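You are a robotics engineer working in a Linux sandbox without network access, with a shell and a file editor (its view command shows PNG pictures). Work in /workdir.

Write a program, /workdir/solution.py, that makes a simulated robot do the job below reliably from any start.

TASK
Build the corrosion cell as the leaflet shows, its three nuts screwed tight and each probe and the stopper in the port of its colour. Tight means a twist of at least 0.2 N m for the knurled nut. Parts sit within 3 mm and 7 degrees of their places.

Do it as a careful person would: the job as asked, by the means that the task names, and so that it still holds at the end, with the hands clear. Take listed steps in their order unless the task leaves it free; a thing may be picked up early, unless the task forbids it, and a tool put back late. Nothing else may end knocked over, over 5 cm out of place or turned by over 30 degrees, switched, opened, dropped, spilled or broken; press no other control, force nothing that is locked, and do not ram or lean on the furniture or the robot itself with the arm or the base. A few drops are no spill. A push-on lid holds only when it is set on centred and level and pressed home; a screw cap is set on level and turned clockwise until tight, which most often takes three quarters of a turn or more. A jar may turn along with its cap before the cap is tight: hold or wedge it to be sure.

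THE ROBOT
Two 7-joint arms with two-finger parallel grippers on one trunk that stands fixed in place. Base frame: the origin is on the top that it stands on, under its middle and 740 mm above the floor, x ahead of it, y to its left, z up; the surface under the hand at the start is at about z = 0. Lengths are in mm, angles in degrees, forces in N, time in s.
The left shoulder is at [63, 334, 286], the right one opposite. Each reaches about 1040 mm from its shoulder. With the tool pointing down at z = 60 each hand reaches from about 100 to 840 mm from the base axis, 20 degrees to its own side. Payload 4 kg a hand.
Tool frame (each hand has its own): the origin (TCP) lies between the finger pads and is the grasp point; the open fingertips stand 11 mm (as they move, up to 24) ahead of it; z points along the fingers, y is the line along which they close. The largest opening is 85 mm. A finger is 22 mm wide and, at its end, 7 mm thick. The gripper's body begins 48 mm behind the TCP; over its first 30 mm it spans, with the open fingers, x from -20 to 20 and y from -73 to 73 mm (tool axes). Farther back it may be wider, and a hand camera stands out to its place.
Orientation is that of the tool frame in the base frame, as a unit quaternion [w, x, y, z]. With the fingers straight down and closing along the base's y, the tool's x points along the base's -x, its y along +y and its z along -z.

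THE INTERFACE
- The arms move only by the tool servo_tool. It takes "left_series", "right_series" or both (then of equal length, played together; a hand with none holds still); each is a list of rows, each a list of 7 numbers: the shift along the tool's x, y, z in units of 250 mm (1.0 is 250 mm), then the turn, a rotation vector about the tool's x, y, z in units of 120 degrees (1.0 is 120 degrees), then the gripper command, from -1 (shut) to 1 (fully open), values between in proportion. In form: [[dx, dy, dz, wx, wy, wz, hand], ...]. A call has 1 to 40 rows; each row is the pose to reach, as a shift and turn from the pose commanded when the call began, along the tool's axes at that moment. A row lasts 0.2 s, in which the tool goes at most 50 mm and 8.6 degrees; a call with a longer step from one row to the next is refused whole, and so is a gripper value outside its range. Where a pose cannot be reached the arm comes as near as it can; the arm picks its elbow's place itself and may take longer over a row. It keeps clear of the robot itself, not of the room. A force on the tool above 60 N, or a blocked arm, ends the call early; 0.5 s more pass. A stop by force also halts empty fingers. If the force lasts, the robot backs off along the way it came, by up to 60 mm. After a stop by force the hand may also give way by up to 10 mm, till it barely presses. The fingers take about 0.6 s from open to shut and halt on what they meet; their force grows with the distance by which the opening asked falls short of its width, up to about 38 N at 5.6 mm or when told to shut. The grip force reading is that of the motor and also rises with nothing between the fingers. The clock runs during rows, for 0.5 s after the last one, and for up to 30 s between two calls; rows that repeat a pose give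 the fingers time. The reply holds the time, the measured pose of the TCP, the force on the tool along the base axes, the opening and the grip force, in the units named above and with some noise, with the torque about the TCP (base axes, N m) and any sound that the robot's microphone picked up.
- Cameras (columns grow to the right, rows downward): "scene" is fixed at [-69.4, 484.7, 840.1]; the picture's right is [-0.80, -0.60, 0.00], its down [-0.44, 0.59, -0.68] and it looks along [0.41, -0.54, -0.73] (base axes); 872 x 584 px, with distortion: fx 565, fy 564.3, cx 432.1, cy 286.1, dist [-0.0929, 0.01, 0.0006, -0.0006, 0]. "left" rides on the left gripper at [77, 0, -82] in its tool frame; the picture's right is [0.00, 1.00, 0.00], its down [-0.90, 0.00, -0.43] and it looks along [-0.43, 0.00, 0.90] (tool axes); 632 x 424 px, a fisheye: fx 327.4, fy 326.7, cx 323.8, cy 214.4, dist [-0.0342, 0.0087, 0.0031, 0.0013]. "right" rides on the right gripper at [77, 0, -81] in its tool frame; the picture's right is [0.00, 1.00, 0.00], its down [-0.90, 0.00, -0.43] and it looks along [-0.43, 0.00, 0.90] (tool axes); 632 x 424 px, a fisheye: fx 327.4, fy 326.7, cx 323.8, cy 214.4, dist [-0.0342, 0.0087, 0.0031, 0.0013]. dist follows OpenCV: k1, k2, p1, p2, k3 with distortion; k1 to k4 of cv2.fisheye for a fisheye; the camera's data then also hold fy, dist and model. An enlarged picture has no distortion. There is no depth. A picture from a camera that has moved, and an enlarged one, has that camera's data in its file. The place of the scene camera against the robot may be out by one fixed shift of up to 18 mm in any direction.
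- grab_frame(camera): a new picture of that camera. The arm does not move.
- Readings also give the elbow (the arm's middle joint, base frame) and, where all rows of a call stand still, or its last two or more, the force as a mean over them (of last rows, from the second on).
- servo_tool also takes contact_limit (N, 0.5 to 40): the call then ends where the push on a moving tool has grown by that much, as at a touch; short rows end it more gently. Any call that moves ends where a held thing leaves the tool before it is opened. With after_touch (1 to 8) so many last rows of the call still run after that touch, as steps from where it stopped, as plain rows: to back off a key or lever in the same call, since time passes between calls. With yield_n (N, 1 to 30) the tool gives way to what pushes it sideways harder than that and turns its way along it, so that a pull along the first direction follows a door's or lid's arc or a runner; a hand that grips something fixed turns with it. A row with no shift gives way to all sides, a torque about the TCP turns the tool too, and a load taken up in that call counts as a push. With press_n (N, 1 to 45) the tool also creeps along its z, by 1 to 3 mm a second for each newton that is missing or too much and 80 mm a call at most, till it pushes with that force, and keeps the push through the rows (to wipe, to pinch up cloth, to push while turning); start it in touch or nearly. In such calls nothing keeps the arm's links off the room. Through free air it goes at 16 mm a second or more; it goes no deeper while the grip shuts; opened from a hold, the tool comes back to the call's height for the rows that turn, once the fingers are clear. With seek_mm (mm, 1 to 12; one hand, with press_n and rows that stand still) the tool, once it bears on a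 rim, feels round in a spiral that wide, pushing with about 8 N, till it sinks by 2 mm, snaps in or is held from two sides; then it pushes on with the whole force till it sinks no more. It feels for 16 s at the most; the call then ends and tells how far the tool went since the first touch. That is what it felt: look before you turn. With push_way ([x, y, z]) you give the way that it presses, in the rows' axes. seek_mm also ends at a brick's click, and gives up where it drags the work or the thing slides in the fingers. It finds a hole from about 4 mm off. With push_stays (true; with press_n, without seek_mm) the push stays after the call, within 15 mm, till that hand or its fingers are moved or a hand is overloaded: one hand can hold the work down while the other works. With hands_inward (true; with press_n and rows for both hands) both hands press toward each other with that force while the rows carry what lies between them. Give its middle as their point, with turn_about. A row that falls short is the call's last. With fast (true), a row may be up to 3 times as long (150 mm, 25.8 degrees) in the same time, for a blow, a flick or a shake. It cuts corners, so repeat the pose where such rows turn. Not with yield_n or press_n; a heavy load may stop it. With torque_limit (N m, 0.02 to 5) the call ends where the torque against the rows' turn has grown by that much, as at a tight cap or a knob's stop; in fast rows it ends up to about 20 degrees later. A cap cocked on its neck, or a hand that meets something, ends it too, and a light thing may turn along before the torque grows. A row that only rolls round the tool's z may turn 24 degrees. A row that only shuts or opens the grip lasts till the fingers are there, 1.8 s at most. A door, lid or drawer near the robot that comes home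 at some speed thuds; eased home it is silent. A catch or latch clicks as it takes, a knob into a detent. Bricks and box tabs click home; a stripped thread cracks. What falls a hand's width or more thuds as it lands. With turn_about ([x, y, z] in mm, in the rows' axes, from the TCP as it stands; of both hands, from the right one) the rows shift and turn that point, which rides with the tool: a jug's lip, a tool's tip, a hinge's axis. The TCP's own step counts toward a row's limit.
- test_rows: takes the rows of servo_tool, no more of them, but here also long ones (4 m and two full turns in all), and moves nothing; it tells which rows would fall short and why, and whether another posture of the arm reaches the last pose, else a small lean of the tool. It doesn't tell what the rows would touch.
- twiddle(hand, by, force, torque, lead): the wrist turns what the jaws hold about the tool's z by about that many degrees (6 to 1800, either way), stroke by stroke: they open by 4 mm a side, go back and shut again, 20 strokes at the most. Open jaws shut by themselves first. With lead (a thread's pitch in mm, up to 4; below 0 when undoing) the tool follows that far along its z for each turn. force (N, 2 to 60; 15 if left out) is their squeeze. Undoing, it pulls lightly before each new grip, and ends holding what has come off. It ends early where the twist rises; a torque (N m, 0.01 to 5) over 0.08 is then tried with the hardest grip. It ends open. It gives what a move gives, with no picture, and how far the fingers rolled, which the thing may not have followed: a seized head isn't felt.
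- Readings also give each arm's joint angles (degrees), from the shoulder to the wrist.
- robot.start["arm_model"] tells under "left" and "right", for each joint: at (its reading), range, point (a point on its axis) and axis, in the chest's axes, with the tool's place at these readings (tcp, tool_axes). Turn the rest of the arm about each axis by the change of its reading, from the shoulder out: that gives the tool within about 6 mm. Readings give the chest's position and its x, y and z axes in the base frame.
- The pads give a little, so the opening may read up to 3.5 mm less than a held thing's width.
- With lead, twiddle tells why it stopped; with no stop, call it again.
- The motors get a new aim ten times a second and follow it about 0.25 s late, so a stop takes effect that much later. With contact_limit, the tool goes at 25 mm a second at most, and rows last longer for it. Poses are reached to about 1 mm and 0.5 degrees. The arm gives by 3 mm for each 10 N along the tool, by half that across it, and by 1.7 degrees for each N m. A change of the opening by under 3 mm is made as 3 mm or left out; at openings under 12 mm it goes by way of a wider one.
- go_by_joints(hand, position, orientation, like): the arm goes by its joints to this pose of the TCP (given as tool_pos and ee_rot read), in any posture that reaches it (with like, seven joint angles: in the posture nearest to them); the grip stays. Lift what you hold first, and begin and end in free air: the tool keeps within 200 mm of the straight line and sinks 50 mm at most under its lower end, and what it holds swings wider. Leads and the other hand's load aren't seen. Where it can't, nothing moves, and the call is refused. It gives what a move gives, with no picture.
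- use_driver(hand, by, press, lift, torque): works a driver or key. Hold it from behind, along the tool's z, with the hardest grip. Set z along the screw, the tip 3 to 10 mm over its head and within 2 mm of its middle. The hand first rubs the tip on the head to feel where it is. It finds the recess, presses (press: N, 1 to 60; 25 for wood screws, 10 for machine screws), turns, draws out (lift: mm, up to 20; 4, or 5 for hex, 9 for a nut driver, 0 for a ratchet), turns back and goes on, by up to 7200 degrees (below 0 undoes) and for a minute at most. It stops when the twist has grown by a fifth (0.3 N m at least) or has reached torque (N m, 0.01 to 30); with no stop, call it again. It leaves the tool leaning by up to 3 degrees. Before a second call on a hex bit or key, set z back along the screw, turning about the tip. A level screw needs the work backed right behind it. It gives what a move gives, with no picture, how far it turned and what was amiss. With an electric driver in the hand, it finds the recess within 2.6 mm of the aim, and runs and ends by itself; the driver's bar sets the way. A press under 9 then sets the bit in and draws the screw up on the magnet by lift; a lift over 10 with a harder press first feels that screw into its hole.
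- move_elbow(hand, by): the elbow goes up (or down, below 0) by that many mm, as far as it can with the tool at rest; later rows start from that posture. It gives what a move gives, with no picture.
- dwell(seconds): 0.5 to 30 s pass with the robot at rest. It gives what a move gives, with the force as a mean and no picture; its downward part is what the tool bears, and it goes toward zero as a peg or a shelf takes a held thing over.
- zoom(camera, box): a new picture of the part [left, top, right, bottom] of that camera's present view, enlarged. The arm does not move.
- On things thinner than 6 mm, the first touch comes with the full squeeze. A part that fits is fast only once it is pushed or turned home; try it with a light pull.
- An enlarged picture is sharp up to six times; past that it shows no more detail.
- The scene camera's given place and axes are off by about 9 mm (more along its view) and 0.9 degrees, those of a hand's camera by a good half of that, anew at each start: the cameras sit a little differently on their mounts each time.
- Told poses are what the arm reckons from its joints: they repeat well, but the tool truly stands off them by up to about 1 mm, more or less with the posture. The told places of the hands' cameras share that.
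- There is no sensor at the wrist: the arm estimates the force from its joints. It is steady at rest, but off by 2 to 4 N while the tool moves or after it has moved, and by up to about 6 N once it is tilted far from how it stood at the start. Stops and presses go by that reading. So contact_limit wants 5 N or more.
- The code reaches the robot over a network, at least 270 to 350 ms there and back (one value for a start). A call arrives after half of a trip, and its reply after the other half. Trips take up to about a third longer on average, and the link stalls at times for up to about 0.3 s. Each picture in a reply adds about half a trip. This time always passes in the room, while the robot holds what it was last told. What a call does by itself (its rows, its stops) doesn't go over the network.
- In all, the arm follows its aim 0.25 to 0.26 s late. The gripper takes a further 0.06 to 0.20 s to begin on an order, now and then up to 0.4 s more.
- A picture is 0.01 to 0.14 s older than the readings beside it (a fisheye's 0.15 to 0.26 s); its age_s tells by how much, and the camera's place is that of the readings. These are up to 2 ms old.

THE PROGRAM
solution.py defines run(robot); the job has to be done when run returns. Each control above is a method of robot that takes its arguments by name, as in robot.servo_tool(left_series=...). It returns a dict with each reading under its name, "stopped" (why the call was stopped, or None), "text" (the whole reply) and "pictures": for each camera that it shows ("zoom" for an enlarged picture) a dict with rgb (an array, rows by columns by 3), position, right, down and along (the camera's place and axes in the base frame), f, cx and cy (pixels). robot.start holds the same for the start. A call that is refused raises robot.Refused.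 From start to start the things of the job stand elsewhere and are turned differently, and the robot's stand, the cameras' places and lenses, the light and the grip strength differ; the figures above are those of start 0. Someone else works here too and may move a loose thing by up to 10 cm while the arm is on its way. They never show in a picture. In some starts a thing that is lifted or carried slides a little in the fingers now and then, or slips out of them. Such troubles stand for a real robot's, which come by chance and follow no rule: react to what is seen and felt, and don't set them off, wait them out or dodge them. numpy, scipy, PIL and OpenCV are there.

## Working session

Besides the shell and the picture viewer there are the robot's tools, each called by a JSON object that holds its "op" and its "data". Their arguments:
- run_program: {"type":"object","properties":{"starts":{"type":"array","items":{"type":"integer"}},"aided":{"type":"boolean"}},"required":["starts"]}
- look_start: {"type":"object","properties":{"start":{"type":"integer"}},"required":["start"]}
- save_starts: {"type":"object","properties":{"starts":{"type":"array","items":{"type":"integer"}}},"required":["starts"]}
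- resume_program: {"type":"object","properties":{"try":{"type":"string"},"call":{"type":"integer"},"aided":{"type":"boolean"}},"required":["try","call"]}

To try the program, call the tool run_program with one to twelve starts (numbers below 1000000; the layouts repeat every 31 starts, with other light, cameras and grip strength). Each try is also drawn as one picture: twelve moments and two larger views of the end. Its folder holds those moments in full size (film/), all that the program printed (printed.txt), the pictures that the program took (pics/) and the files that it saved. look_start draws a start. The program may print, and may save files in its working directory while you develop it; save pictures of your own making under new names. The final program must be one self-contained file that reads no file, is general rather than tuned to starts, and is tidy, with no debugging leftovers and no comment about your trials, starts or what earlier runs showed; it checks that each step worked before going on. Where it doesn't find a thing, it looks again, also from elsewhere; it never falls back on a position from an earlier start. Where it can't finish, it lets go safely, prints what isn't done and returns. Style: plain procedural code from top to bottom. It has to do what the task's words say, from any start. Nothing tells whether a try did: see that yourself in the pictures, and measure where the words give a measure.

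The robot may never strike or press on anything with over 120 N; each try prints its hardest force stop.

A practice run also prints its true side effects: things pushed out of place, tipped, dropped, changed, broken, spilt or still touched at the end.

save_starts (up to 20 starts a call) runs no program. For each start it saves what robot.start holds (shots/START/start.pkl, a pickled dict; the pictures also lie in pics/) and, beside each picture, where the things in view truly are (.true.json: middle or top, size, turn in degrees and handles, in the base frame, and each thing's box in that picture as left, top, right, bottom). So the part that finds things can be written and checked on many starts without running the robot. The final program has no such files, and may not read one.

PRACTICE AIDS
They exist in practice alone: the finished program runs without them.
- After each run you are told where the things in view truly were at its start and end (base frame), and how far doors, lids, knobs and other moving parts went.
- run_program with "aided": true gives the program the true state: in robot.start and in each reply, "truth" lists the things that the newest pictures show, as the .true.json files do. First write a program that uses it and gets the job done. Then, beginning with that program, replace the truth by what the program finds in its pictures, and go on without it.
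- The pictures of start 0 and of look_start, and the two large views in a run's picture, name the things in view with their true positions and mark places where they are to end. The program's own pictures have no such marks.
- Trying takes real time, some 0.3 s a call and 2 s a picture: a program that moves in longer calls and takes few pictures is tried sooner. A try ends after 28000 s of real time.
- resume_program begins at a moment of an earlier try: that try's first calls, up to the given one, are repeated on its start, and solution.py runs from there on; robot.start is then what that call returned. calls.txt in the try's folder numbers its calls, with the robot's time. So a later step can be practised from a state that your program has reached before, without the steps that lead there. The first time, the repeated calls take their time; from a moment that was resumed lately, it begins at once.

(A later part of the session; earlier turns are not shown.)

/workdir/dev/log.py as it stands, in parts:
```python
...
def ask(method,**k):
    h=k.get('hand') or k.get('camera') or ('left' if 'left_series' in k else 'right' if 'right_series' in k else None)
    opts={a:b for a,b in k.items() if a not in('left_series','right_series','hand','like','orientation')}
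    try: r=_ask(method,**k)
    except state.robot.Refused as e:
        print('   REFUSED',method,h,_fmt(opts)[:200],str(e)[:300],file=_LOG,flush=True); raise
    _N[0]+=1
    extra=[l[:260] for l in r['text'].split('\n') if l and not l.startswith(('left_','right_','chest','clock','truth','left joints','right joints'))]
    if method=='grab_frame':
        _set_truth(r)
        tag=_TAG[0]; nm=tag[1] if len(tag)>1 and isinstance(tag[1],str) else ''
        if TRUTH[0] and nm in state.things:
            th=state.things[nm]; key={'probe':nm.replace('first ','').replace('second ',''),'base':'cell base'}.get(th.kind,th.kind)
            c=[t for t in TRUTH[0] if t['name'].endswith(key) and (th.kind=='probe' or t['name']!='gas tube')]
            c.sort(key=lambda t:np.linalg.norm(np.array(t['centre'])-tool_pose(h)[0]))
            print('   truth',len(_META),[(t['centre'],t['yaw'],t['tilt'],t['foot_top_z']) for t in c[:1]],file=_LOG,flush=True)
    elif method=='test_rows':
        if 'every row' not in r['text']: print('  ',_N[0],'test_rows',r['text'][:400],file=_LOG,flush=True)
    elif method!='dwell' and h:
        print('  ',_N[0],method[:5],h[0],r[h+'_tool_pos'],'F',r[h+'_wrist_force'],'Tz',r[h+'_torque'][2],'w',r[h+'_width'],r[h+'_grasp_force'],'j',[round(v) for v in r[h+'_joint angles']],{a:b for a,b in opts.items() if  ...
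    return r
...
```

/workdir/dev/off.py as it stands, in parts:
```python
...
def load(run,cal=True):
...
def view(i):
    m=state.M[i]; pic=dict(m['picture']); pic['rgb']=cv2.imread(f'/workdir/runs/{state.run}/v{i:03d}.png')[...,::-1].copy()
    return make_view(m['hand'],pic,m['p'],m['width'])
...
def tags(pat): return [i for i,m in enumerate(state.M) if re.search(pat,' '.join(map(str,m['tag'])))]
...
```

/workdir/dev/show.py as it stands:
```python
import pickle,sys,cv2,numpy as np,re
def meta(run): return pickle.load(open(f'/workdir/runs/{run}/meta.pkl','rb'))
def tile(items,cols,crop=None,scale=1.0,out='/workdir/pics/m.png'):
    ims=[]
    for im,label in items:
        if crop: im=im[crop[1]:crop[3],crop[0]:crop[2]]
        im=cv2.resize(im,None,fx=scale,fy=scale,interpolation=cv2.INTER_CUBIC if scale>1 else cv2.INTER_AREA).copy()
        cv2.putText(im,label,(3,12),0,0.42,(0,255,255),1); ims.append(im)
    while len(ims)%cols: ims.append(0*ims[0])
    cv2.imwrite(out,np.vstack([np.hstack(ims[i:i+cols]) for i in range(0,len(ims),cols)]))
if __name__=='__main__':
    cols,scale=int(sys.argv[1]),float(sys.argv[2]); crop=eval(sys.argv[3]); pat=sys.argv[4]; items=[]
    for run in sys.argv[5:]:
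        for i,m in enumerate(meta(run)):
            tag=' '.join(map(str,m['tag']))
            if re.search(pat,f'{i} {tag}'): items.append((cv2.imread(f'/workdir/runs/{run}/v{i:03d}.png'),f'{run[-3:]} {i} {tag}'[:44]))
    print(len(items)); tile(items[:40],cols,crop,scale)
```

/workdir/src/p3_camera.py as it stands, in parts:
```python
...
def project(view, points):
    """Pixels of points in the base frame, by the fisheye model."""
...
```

View /workdir/pics/m.png

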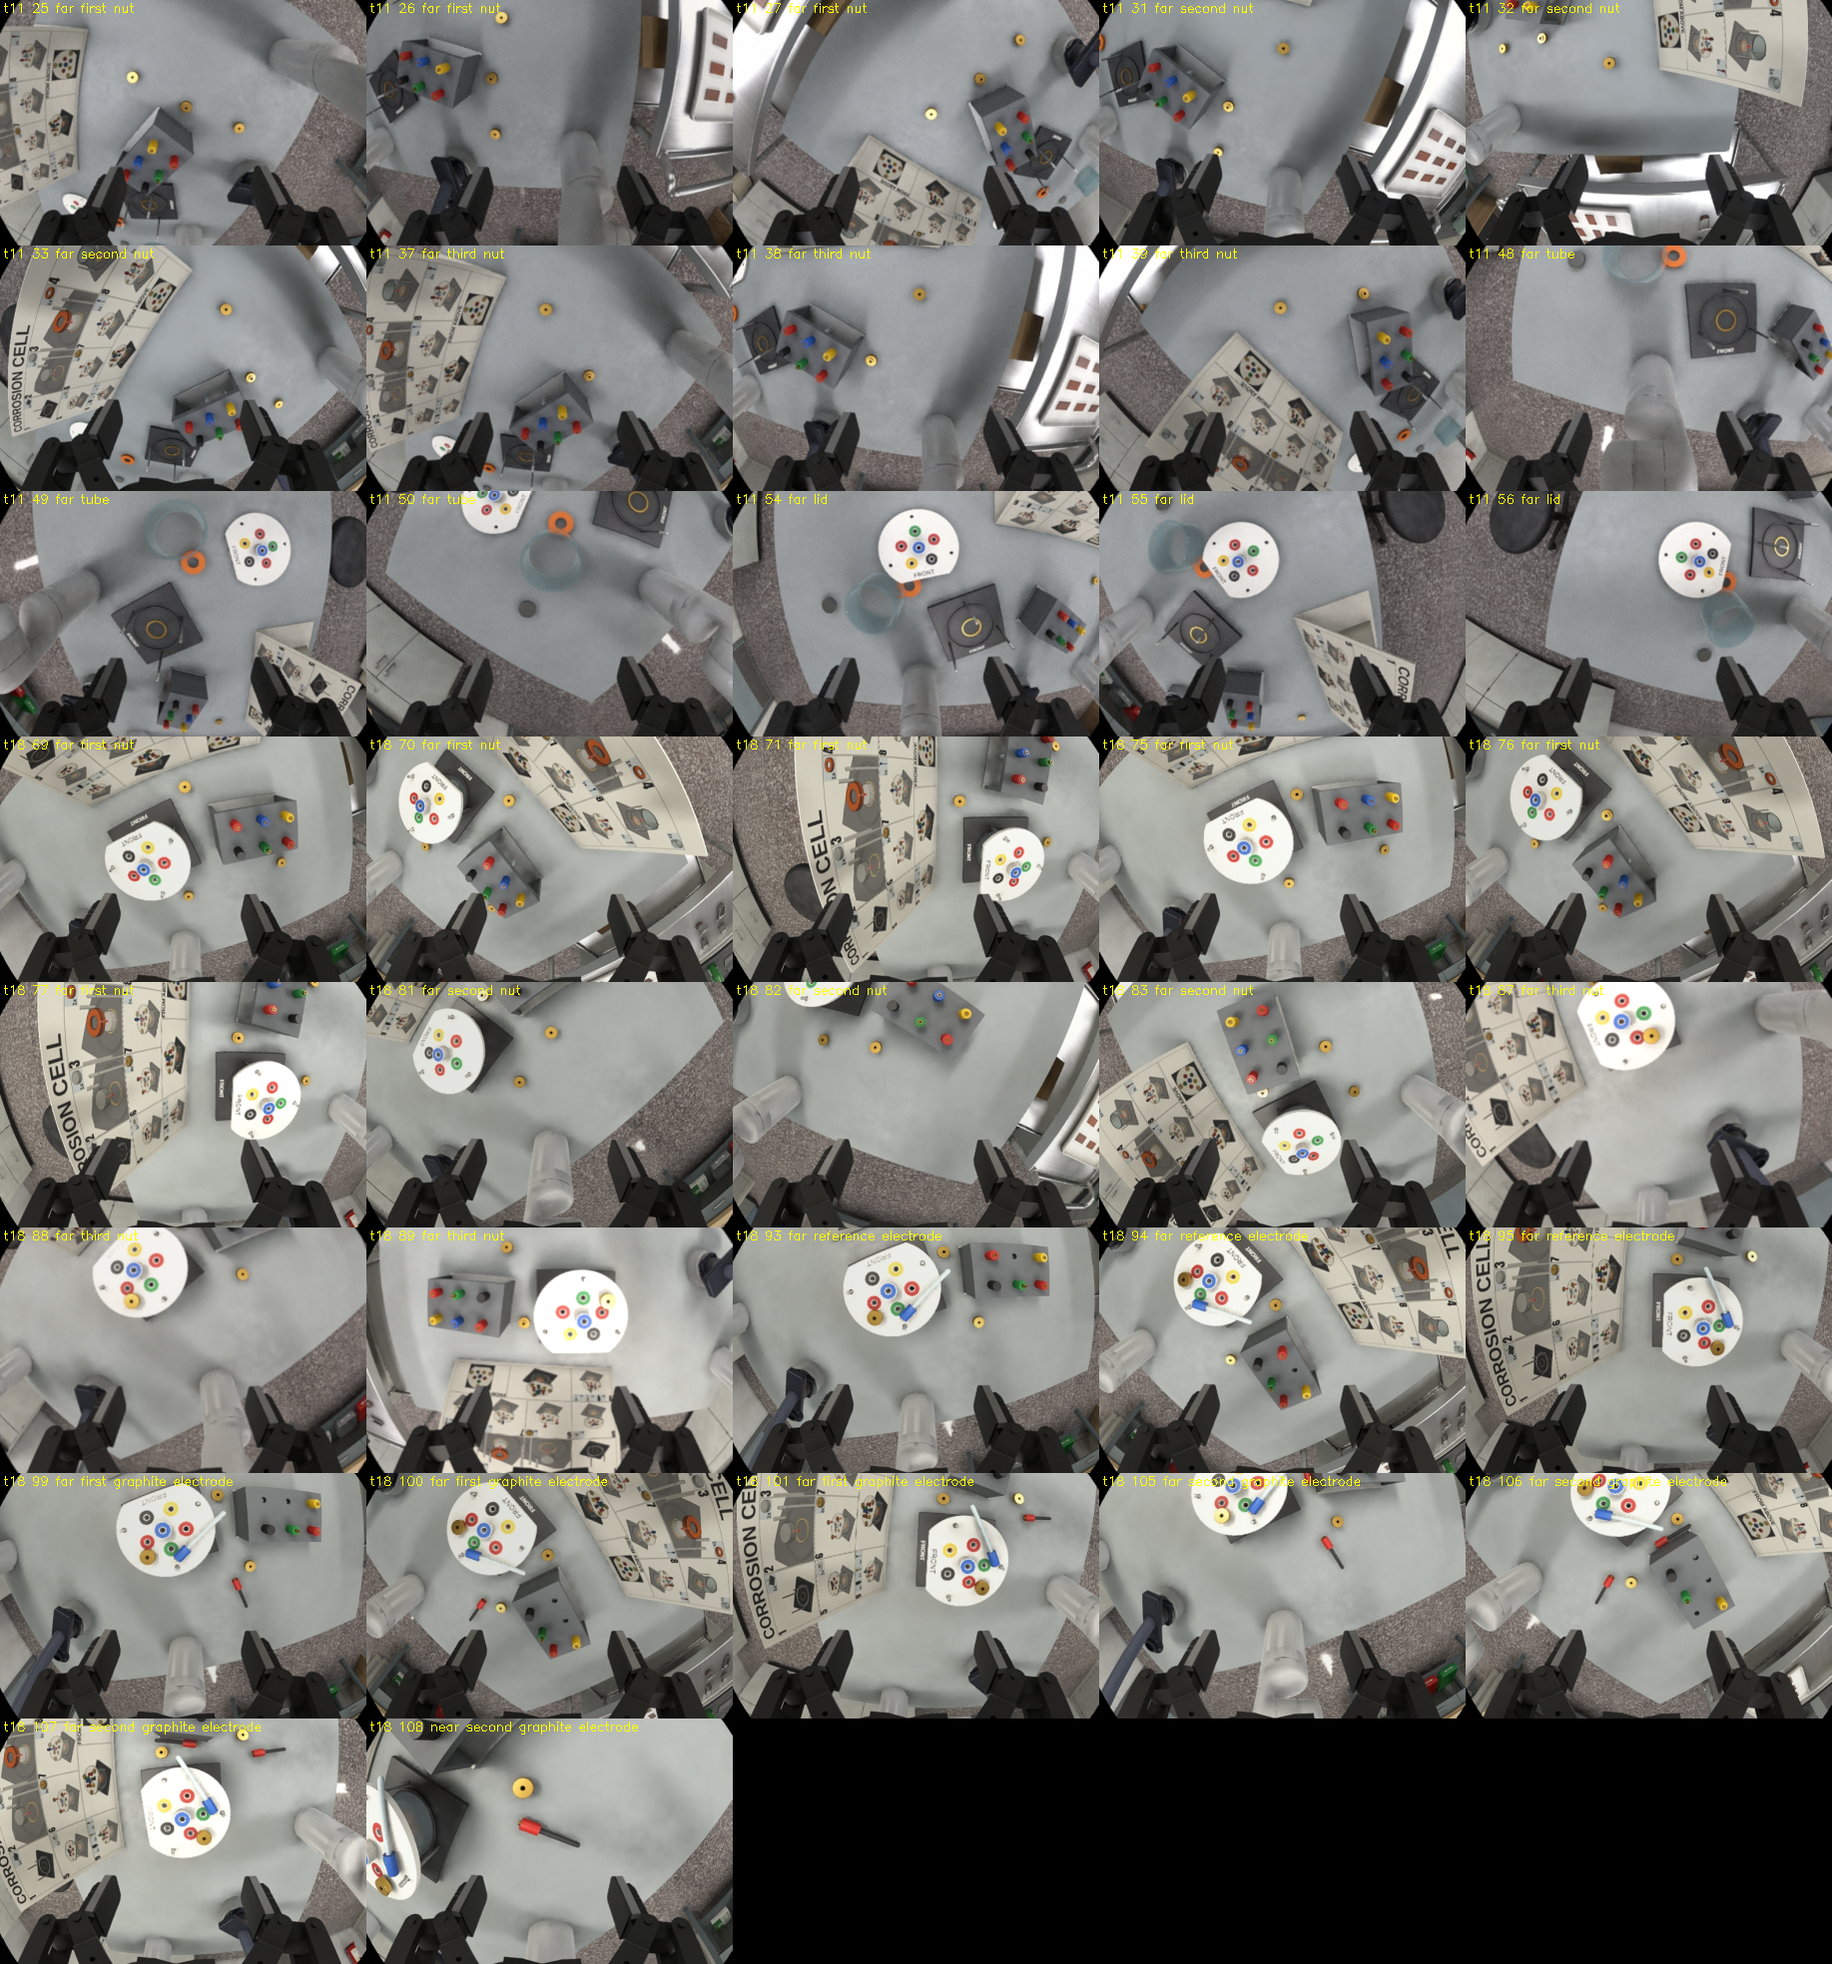

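```bash
cd /workdir; sed -i "s/elif method!='dwell' and h:/elif method not in('dwell','zoom') and h:/" dev/log.py; cat > /tmp/v.py <<'E'
import sys; sys.path.insert(0,'/workdir/dev')
from off import *
def crop(v,at,half,size=300):
    c=project(v,np.array([at],float))[0]; half=half*327/np.linalg.norm(v.eye-at); k=size/2/half
    return cv2.warpAffine(v.picture['rgb'][...,::-1].copy(),np.array([[k,0,size/2-k*c[0]],[0,k,size/2-k*c[1]]]),(size,size),flags=cv2.INTER_CUBIC)
if __name__=='__main__':
  items=[]
  for run,sel,at,half in (('015_start16',slice(-4,None),[227,-247,7],40),('015_start8',slice(-2,None),[285,13,24],45),('015_start9',slice(-3,None),[276,-170,14],35),('015_start18',slice(-2,None),[282,-361,7],70),('015_start18',slice(-2,None),[357,-193,110],75)):
    M=load(run)
    for i in tags('far|near')[sel]: items.append((crop(view(i),at,half),f'{run[-2:]} {i}'))
  M=load('015_start16')
  for i in tags('take disc 45')[:1]+tags('far')[:1]: items.append((crop(view(i),[109,104,7] if i<tags('far')[0] else [224,68,21],40),f'up {i}'))
  tile(items,5)
E
python3 /tmp/v.py
```

```text
(no output)
```

View /workdir/pics/m.png

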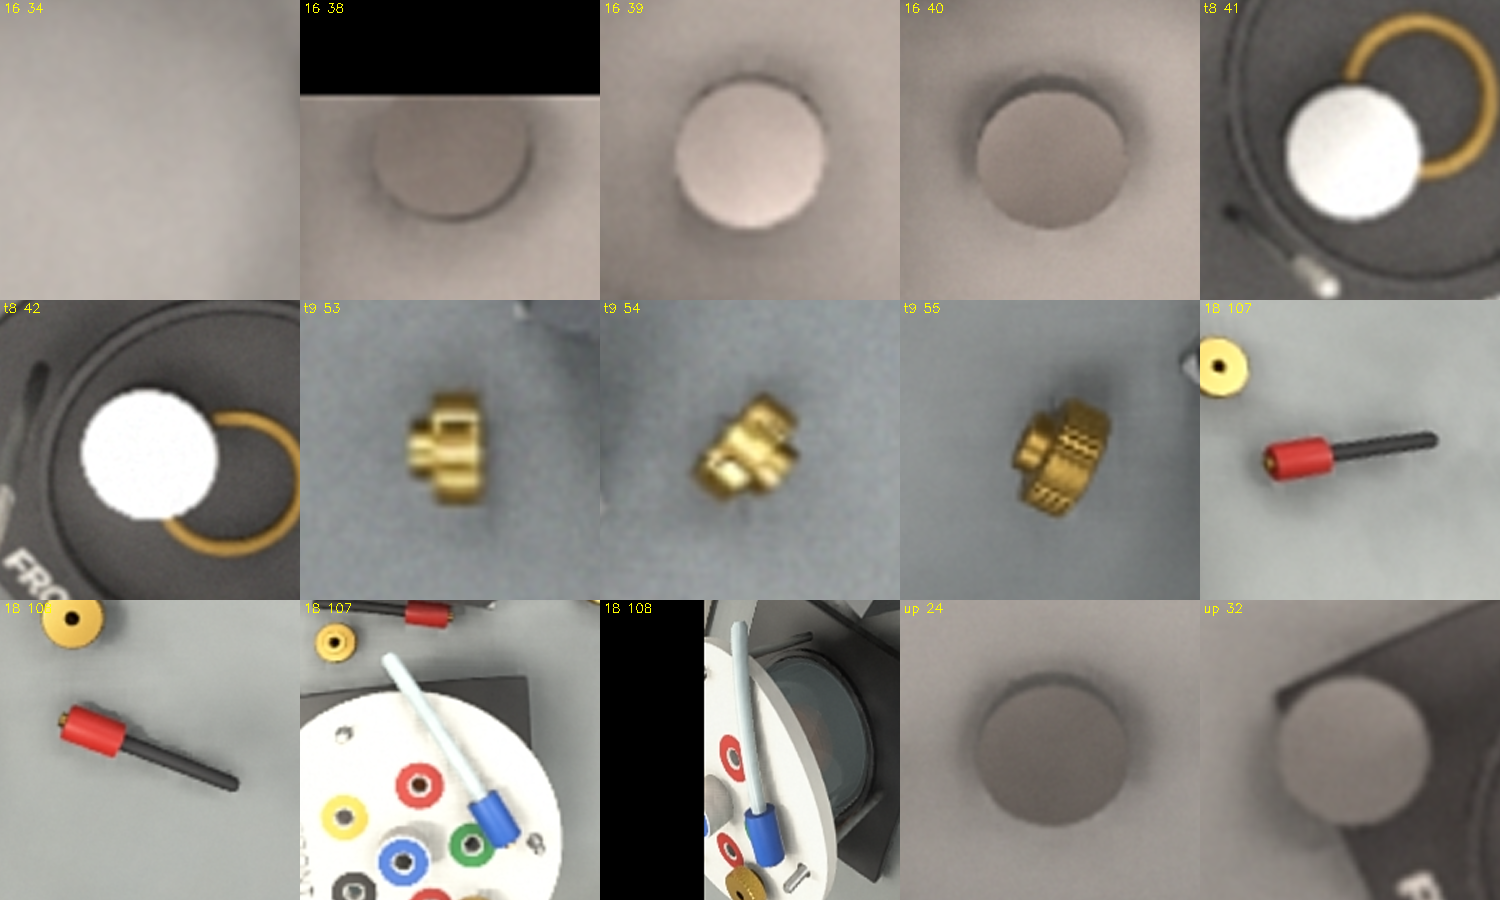

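```bash
cd /workdir && cat build.sh && wc -l src/* && cat src/p0_head* src/p1_motion*
```

```text
#!/bin/bash
# build.sh dev | final
cd /workdir
python3 - "$1" <<'PY'
import sys,re
parts=[open('src/'+f).read().strip('\n') for f in ('p0_head.py','p1_motion.py','p2_plan.py','p3_camera.py','p4_find.py','p5_task.py')]
s='\n\n\n'.join(parts)+'\n'
if sys.argv[1]=='final': s=''.join(l for l in s.splitlines(True) if not re.match(r'\s*(note|peek)\(',l))
else: s+=open('dev/log.py').read()
open('solution.py','w').write(s)
PY
python3 -c "import ast;ast.parse(open('/workdir/solution.py').read())"; python3 -m pyflakes solution.py 2>/dev/null | head; wc -l solution.py
  158 src/p0_head.py
  163 src/p1_motion.py
  234 src/p2_plan.py
  304 src/p3_camera.py
  274 src/p4_find.py
  373 src/p5_task.py
 1506 total
"""Builds the corrosion cell: disc, cap, tube, lid, three nuts, then the probes and the stopper.

Lengths are in mm and angles in degrees, in the base frame unless noted. A hand's heading is the
bearing of its camera side; its lean tips the wrist toward that side. A thing's place is the middle
of its foot (for a probe, of the foot of its handle).
"""
import math
from types import SimpleNamespace

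import cv2
import numpy as np
from scipy import ndimage
from scipy.optimize import least_squares
from scipy.spatial import ConvexHull
from scipy.spatial.transform import Rotation

# The robot.
HANDS = ("left", "right")
SIDE = {"left": 1, "right": -1}
SHOULDER = {"left": np.array([60.0, 330.0, 286.0]), "right": np.array([60.0, -330.0, 286.0])}
UPPER_ARM, FOREARM, WRIST_TO_TCP = 420.8, 314.3, 309.4
CAMERA_PLACE = np.array([77.0, 0.0, -81.7])
CAMERA_AXES = Rotation.from_matrix([[0, -0.9026, -0.4305], [1, 0, 0], [0, -0.4305, 0.9026]]).as_matrix()
UP = np.array([0.0, 0.0, 1.0])
TRAVEL_HEIGHT, HOVER = 330.0, 120.0
NUDGES = ((0, 0), (0, 0), (1.5, 0), (-1.5, 0), (0, 1.5), (0, -1.5), (3, 0), (-3, 0))
LEANS = (0, 8, -8, 15, -15, 25, -25, 35, -35, 45, -45, -55)
SWEEPS = ((340, 0), (260, 60), (480, -60))
MAP_STEP = 3.0
MAP_X, MAP_Y = np.arange(-150.0, 750.0, MAP_STEP), np.arange(-675.0, 720.0, MAP_STEP)

# The kit. width: between the pads; gap: from the foot up to the fingertips; wall: from the axis to the grip.
SHAPES = {
    "disc": SimpleNamespace(radius=19.65, height=14.0, width=40.0, gap=5.0, wall=0.0),
    "cap": SimpleNamespace(radius=25.8, height=12.0, width=51.5, gap=3.0, wall=0.0),
    "tube": SimpleNamespace(radius=55.2, height=80.0, width=5.0, gap=56.0, wall=52.6),
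    "lid": SimpleNamespace(radius=83.4, height=30.0, width=27.3, gap=14.0, wall=0.0),
    "nut": SimpleNamespace(radius=12.9, height=16.0, width=26.5, gap=3.0, wall=0.0),
    "probe": SimpleNamespace(radius=8.15, height=26.0, width=16.8, gap=5.0, wall=0.0),
}
SEAT_HEIGHT = {"disc": 14.0, "cap": 19.0, "tube": 14.0, "lid": 94.0, "nut": 110.0}
ENTRY = {"disc": 4.0, "cap": 9.0, "tube": 12.0, "lid": 27.0, "nut": 11.0}
PITCH, THREAD, TIGHT = 1.0, 6.0, 0.2
PLATE_HALF, PLATE_TOP, RING_RADIUS, RING_TOP = 85.0, 14.0, 24.7, 17.3
STUD_RADIUS, STUD_BEARINGS, STUD_TOP = 68.5, (90.0, 200.0, 340.0), 121.0
LID_THICKNESS, LID_FLAT, BOSS_RADIUS, PORT_RADIUS = 10.0, 65.8, 13.5, 35.9
PAINT_RADIUS, PAINT_RISE, STUD_HOLE, TUBE_BORE, NUT_HUB = 12.3, 1.7, 3.4, 50.1, 5.2
BORES = {"cap": 11.9, "nut": 3.0}
HOLDER_HALF, HOLDER_TOP = (82.0, 50.3), 100.0
LEAFLET_HALF, LEAFLET_DEPTH, LEAFLET_TOP = 210.0, 145.0, 264.0
FIXTURES = ("leaflet", "base", "holder")
NUTS = ("first nut", "second nut", "third nut")
# In the leaflet's order: colour, length of rod under the handle, bearing of the port on the lid (None: the boss).
PROBES = {
    "reference electrode": ("blue", 86.0, None),
    "first graphite electrode": ("red", 62.0, 18.0),
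    "second graphite electrode": ("red", 62.0, 162.0),
    "port stopper": ("black", 16.0, 306.0),
    "temperature probe": ("yellow", 54.0, 234.0),
    "gas tube": ("green", 70.0, 90.0),
}

# Colours against the table's: middle and spread of log brightness, log red over green and log blue over green.
COLOURS = {
    "plate": ((-0.66, 0.03, 0.01), (0.22, 0.04, 0.04)),
    "grey": ((-0.33, 0.01, 0.03), (0.1, 0.03, 0.03)),
    "white": ((0.45, 0.02, -0.02), (0.15, 0.04, 0.04)),
    "cream": ((0.03, 0.04, -0.06), (0.25, 0.025, 0.02)),
    "teal": ((-0.2, -0.11, 0.02), (0.25, 0.04, 0.035)),
    "brass": ((0.0, 0.2, -0.62), (0.7, 0.15, 0.2)),
    "orange": ((-0.16, 0.66, -0.87), (0.5, 0.14, 0.25)),
    "red": ((-0.6, 1.1, -0.15), (0.6, 0.35, 0.2)),
    "green": ((-0.8, -0.73, -0.64), (0.6, 0.28, 0.2)),
    "yellow": ((-0.2, 0.24, -1.3), (0.6, 0.12, 0.35)),
    "blue": ((-0.5, -0.38, 0.54), (0.6, 0.22, 0.18)),
    "black": ((-1.25, 0.04, 0.0), (0.35, 0.08, 0.08)),
}
# The share of a thing's edges that a picture must bear out.
LEAST_SUPPORT = {"base": 0.55, "holder": 0.4, "leaflet": 0.3, "lid": 0.45, "tube": 0.2, "disc": 0.42, "cap": 0.5, "nut": 0.47, "probe": 0.4}

state = SimpleNamespace()


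class Unfinished(Exception):
    """The job cannot go on."""


# ---------------------------------------------------------------- geometry

def turn(axis, degrees):
    return Rotation.from_rotvec(np.asarray(axis, float) * degrees, degrees=True).as_matrix()


def rotvec(R):
    return Rotation.from_matrix(R).as_rotvec(degrees=True)


def wrap(degrees):
    return (degrees + 180.0) % 360.0 - 180.0


def bearing(v):
    return math.degrees(math.atan2(v[1], v[0]))


def spoke(degrees):
    """Level unit vectors at these bearings."""
    a = np.radians(degrees)
    return np.stack([np.cos(a), np.sin(a), np.zeros_like(a)], -1)


def apart(a, b):
    """Distance as seen from above."""
    return math.hypot(a[0] - b[0], a[1] - b[1])


def level_with(p, z):
    return np.array([p[0], p[1], z], float)


def circle(radius, z, count):
    return radius * spoke(np.arange(count) * 360.0 / count) + z * UP


def drum(radius, low, high, count):
    return np.vstack([circle(radius, low, count), circle(radius, high, count)])


def lid_rim(z, count):
    return np.maximum(circle(SHAPES["lid"].radius, z, count), [-math.inf, -LID_FLAT, -math.inf])


def grid(xs, ys, zs):
    return np.stack(np.meshgrid(xs, ys, zs, indexing="ij"), -1).reshape(-1, 3).astype(float)


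def new_thing(name, at, yaw=0.0):
    kind = "nut" if name in NUTS else "probe" if name in PROBES else name
    return SimpleNamespace(name=name, kind=kind, at=np.array(at, float), axes=turn(UP, yaw), in_port=False)


def copy_of(thing):
    return SimpleNamespace(**vars(thing))


def yaw_of(thing):
    return bearing(thing.axes[:, 0])


def tilt_of(thing):
    return math.degrees(math.acos(np.clip(thing.axes[2, 2], -1, 1)))


def on(thing, points):
    """Points given in a thing's own frame, in the base frame."""
    return thing.at + np.asarray(points, float) @ thing.axes.T


# ---------------------------------------------------------------- moving the arms

def tool_axes(heading, lean=0.0):
    return turn(UP, heading) @ np.diag([1.0, -1.0, -1.0]) @ turn([0, 1, 0], -lean)


def heading_of(R):
    return bearing(R[:, 1]) + 90.0


def fingertip(width):
    """How far the fingertips stand ahead of the TCP at this opening."""
    return math.sqrt(57.5 ** 2 - (width / 2 - 5.5) ** 2) - 33.0


def wrist_of(hand, p, R):
    """From the shoulder to the wrist, with the tool in that pose."""
    return p - WRIST_TO_TCP * R[:, 2] - SHOULDER[hand]


def twist_of(hand, p, R):
    """The hand's heading against the way in which its arm points."""
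    return wrap(heading_of(R) - bearing(wrist_of(hand, p, R)))


def posture(hand, p, R):
    """Joint angles that put the tool there with the elbow up."""
    wrist = wrist_of(hand, p, R)
    d, azimuth = np.linalg.norm(wrist), bearing(wrist)
    a, b = UPPER_ARM, FOREARM
    elbow = math.degrees(math.acos(np.clip((d * d - a * a - b * b) / (2 * a * b), -1, 1)))
    pitch = math.degrees(math.acos(wrist[2] / d) - math.acos(np.clip((a * a + d * d - b * b) / (2 * a * d), -1, 1)))
    M = (turn(UP, azimuth) @ turn([0, 1, 0], pitch + elbow)).T @ R @ turn(UP, 180)
    roll = (bearing(M[:, 2]) + 90) % 180 - 90
    M = turn(UP, -roll) @ M
    bend, spin = math.degrees(math.atan2(M[0, 2], M[2, 2])), math.degrees(math.atan2(M[1, 0], M[1, 1]))
    s = SIDE[hand]
    return np.array([-s * azimuth, pitch, 0.0, elbow, s * roll, bend, s * spin])


def ask(method, **arguments):
    reply = getattr(state.robot, method)(**arguments)
    if "clock" in reply:
        state.now = reply
    return reply


def tool_pose(hand):
    w, x, y, z = state.now[hand + "_ee_rot"]
    return np.array(state.now[hand + "_tool_pos"], float), Rotation.from_quat([x, y, z, w]).as_matrix()


def track(hand, p, R, sure):
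    """Keeps up the estimate of the pose last commanded, from which the next rows count."""
    measured_p, measured_R = tool_pose(hand)
    shift, twist = measured_p - p, rotvec(measured_R @ R.T)
    if not sure or np.linalg.norm(shift) > 1.5 or np.linalg.norm(twist) > 0.8:
        state.aim[hand], state.trust[hand] = (measured_p, measured_R), 1
        return
    n = state.trust[hand] = min(state.trust[hand] + 1, 4)
    state.aim[hand] = (p + shift / n, turn(twist, 1 / n) @ R)


def rows_to(hand, poses):
    p0, R0 = state.aim[hand]
    return np.array([[*(R0.T @ (p - p0) / 250), *(rotvec(R0.T @ R) / 120), state.grip[hand]] for p, R in poses]).tolist()


def play(hand, poses, **options):
    """Goes through the poses, in calls short enough to turn by less than half a turn."""
    for first in range(0, len(poses), 24):
        chunk = poses[first:first + 24]
        reply = ask("servo_tool", **{hand + "_series": rows_to(hand, chunk)}, **options)
        track(hand, *chunk[-1], sure=not reply["stopped"] and "press_n" not in options)
        if reply["stopped"]:
            break
    return reply


def steps(first, last, step):
    """Poses along the straight line from one pose to another."""
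    (p0, R0), (p, R) = first, last
    twist = rotvec(R @ R0.T)
    n = max(1, math.ceil(np.linalg.norm(p - p0) / step), math.ceil(np.linalg.norm(twist) / 7))
    return [(p0 + (p - p0) * k / n, turn(twist, k / n) @ R0) for k in range(1, n + 1)]


def move(hand, p, R=None, step=30.0, **options):
    poses = steps(state.aim[hand], (p, state.aim[hand][1] if R is None else R), step)
    return play(hand, poses + poses[-1:], **options)


def set_opening(hand, width):
    state.grip[hand] = float(np.clip(width / 42.5 - 1, -1, 1))
    return play(hand, [state.aim[hand]] * 2)


def opening(hand):
    return float(state.now[hand + "_width"])


def around(hand, outward, radius, z, twist=0.0, lean=0.0):
    """A pose in polar terms about the hand's shoulder; outward is the angle away from the other arm."""
    azimuth = outward * SIDE[hand]
    return SHOULDER[hand] * [1, 1, 0] + radius * spoke(azimuth) + z * UP, tool_axes(azimuth + twist, lean)


def swing(hand, p, R):
    """Goes by the joints, which also puts the elbow up again. Both ends must be high in free air."""
    x, y, z, w = Rotation.from_matrix(R).as_quat().tolist()
    try:
        reply = ask("go_by_joints", hand=hand, position=p.tolist(), orientation=[w, x, y, z], like=posture(hand, p, R).tolist())
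    except state.robot.Refused:
        return False
    state.trust[hand] = 4
    track(hand, p, R, sure=not reply["stopped"])
    return np.linalg.norm(tool_pose(hand)[0] - p) < 10


def within_reach(hand, p, R):
    """The pose, drawn in toward the shoulder as far as the arm's length calls for."""
    wrist = wrist_of(hand, p, R)
    excess = math.hypot(wrist[0], wrist[1]) - math.sqrt(max(715.0 ** 2 - wrist[2] ** 2, 0.0))
    return p - max(0.0, excess) * spoke(bearing(wrist)), R


def overhead(hand, p, R):
    """The upright pose at travelling height over a lower one."""
    if p[2] > TRAVEL_HEIGHT - 5:
        return p, R
    return within_reach(hand, level_with(p, TRAVEL_HEIGHT), tool_axes(heading_of(R)))


def rise(hand):
    if state.aim[hand][0][2] < TRAVEL_HEIGHT - 5:
        move(hand, *overhead(hand, *state.aim[hand]), step=40)


def park(hand):
    if not state.parked[hand]:
        rise(hand)
        state.parked[hand] = swing(hand, *around(hand, 40, 350, 420))


def travel(hand, p, R):
    """Takes an empty hand up, over everything on the table and down to the pose. The other arm stands aside."""
    park(HANDS[1 - HANDS.index(hand)])
    rise(hand)
    state.parked[hand] = False
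    top = overhead(hand, p, R)
    if not swing(hand, *top) and not (swing(hand, *around(hand, -10, 380, 400)) and swing(hand, *top)):
        return False
    if p[2] < top[0][2]:
        move(hand, p, R, step=40)
    return np.linalg.norm(tool_pose(hand)[0] - p) < 10


def reaches(hand, p, R):
    """Asks the robot whether a straight line from here ends at that pose."""
    reply = ask("test_rows", **{hand + "_series": rows_to(hand, [(p, R)])})
    return "fall short" not in reply["text"]
```

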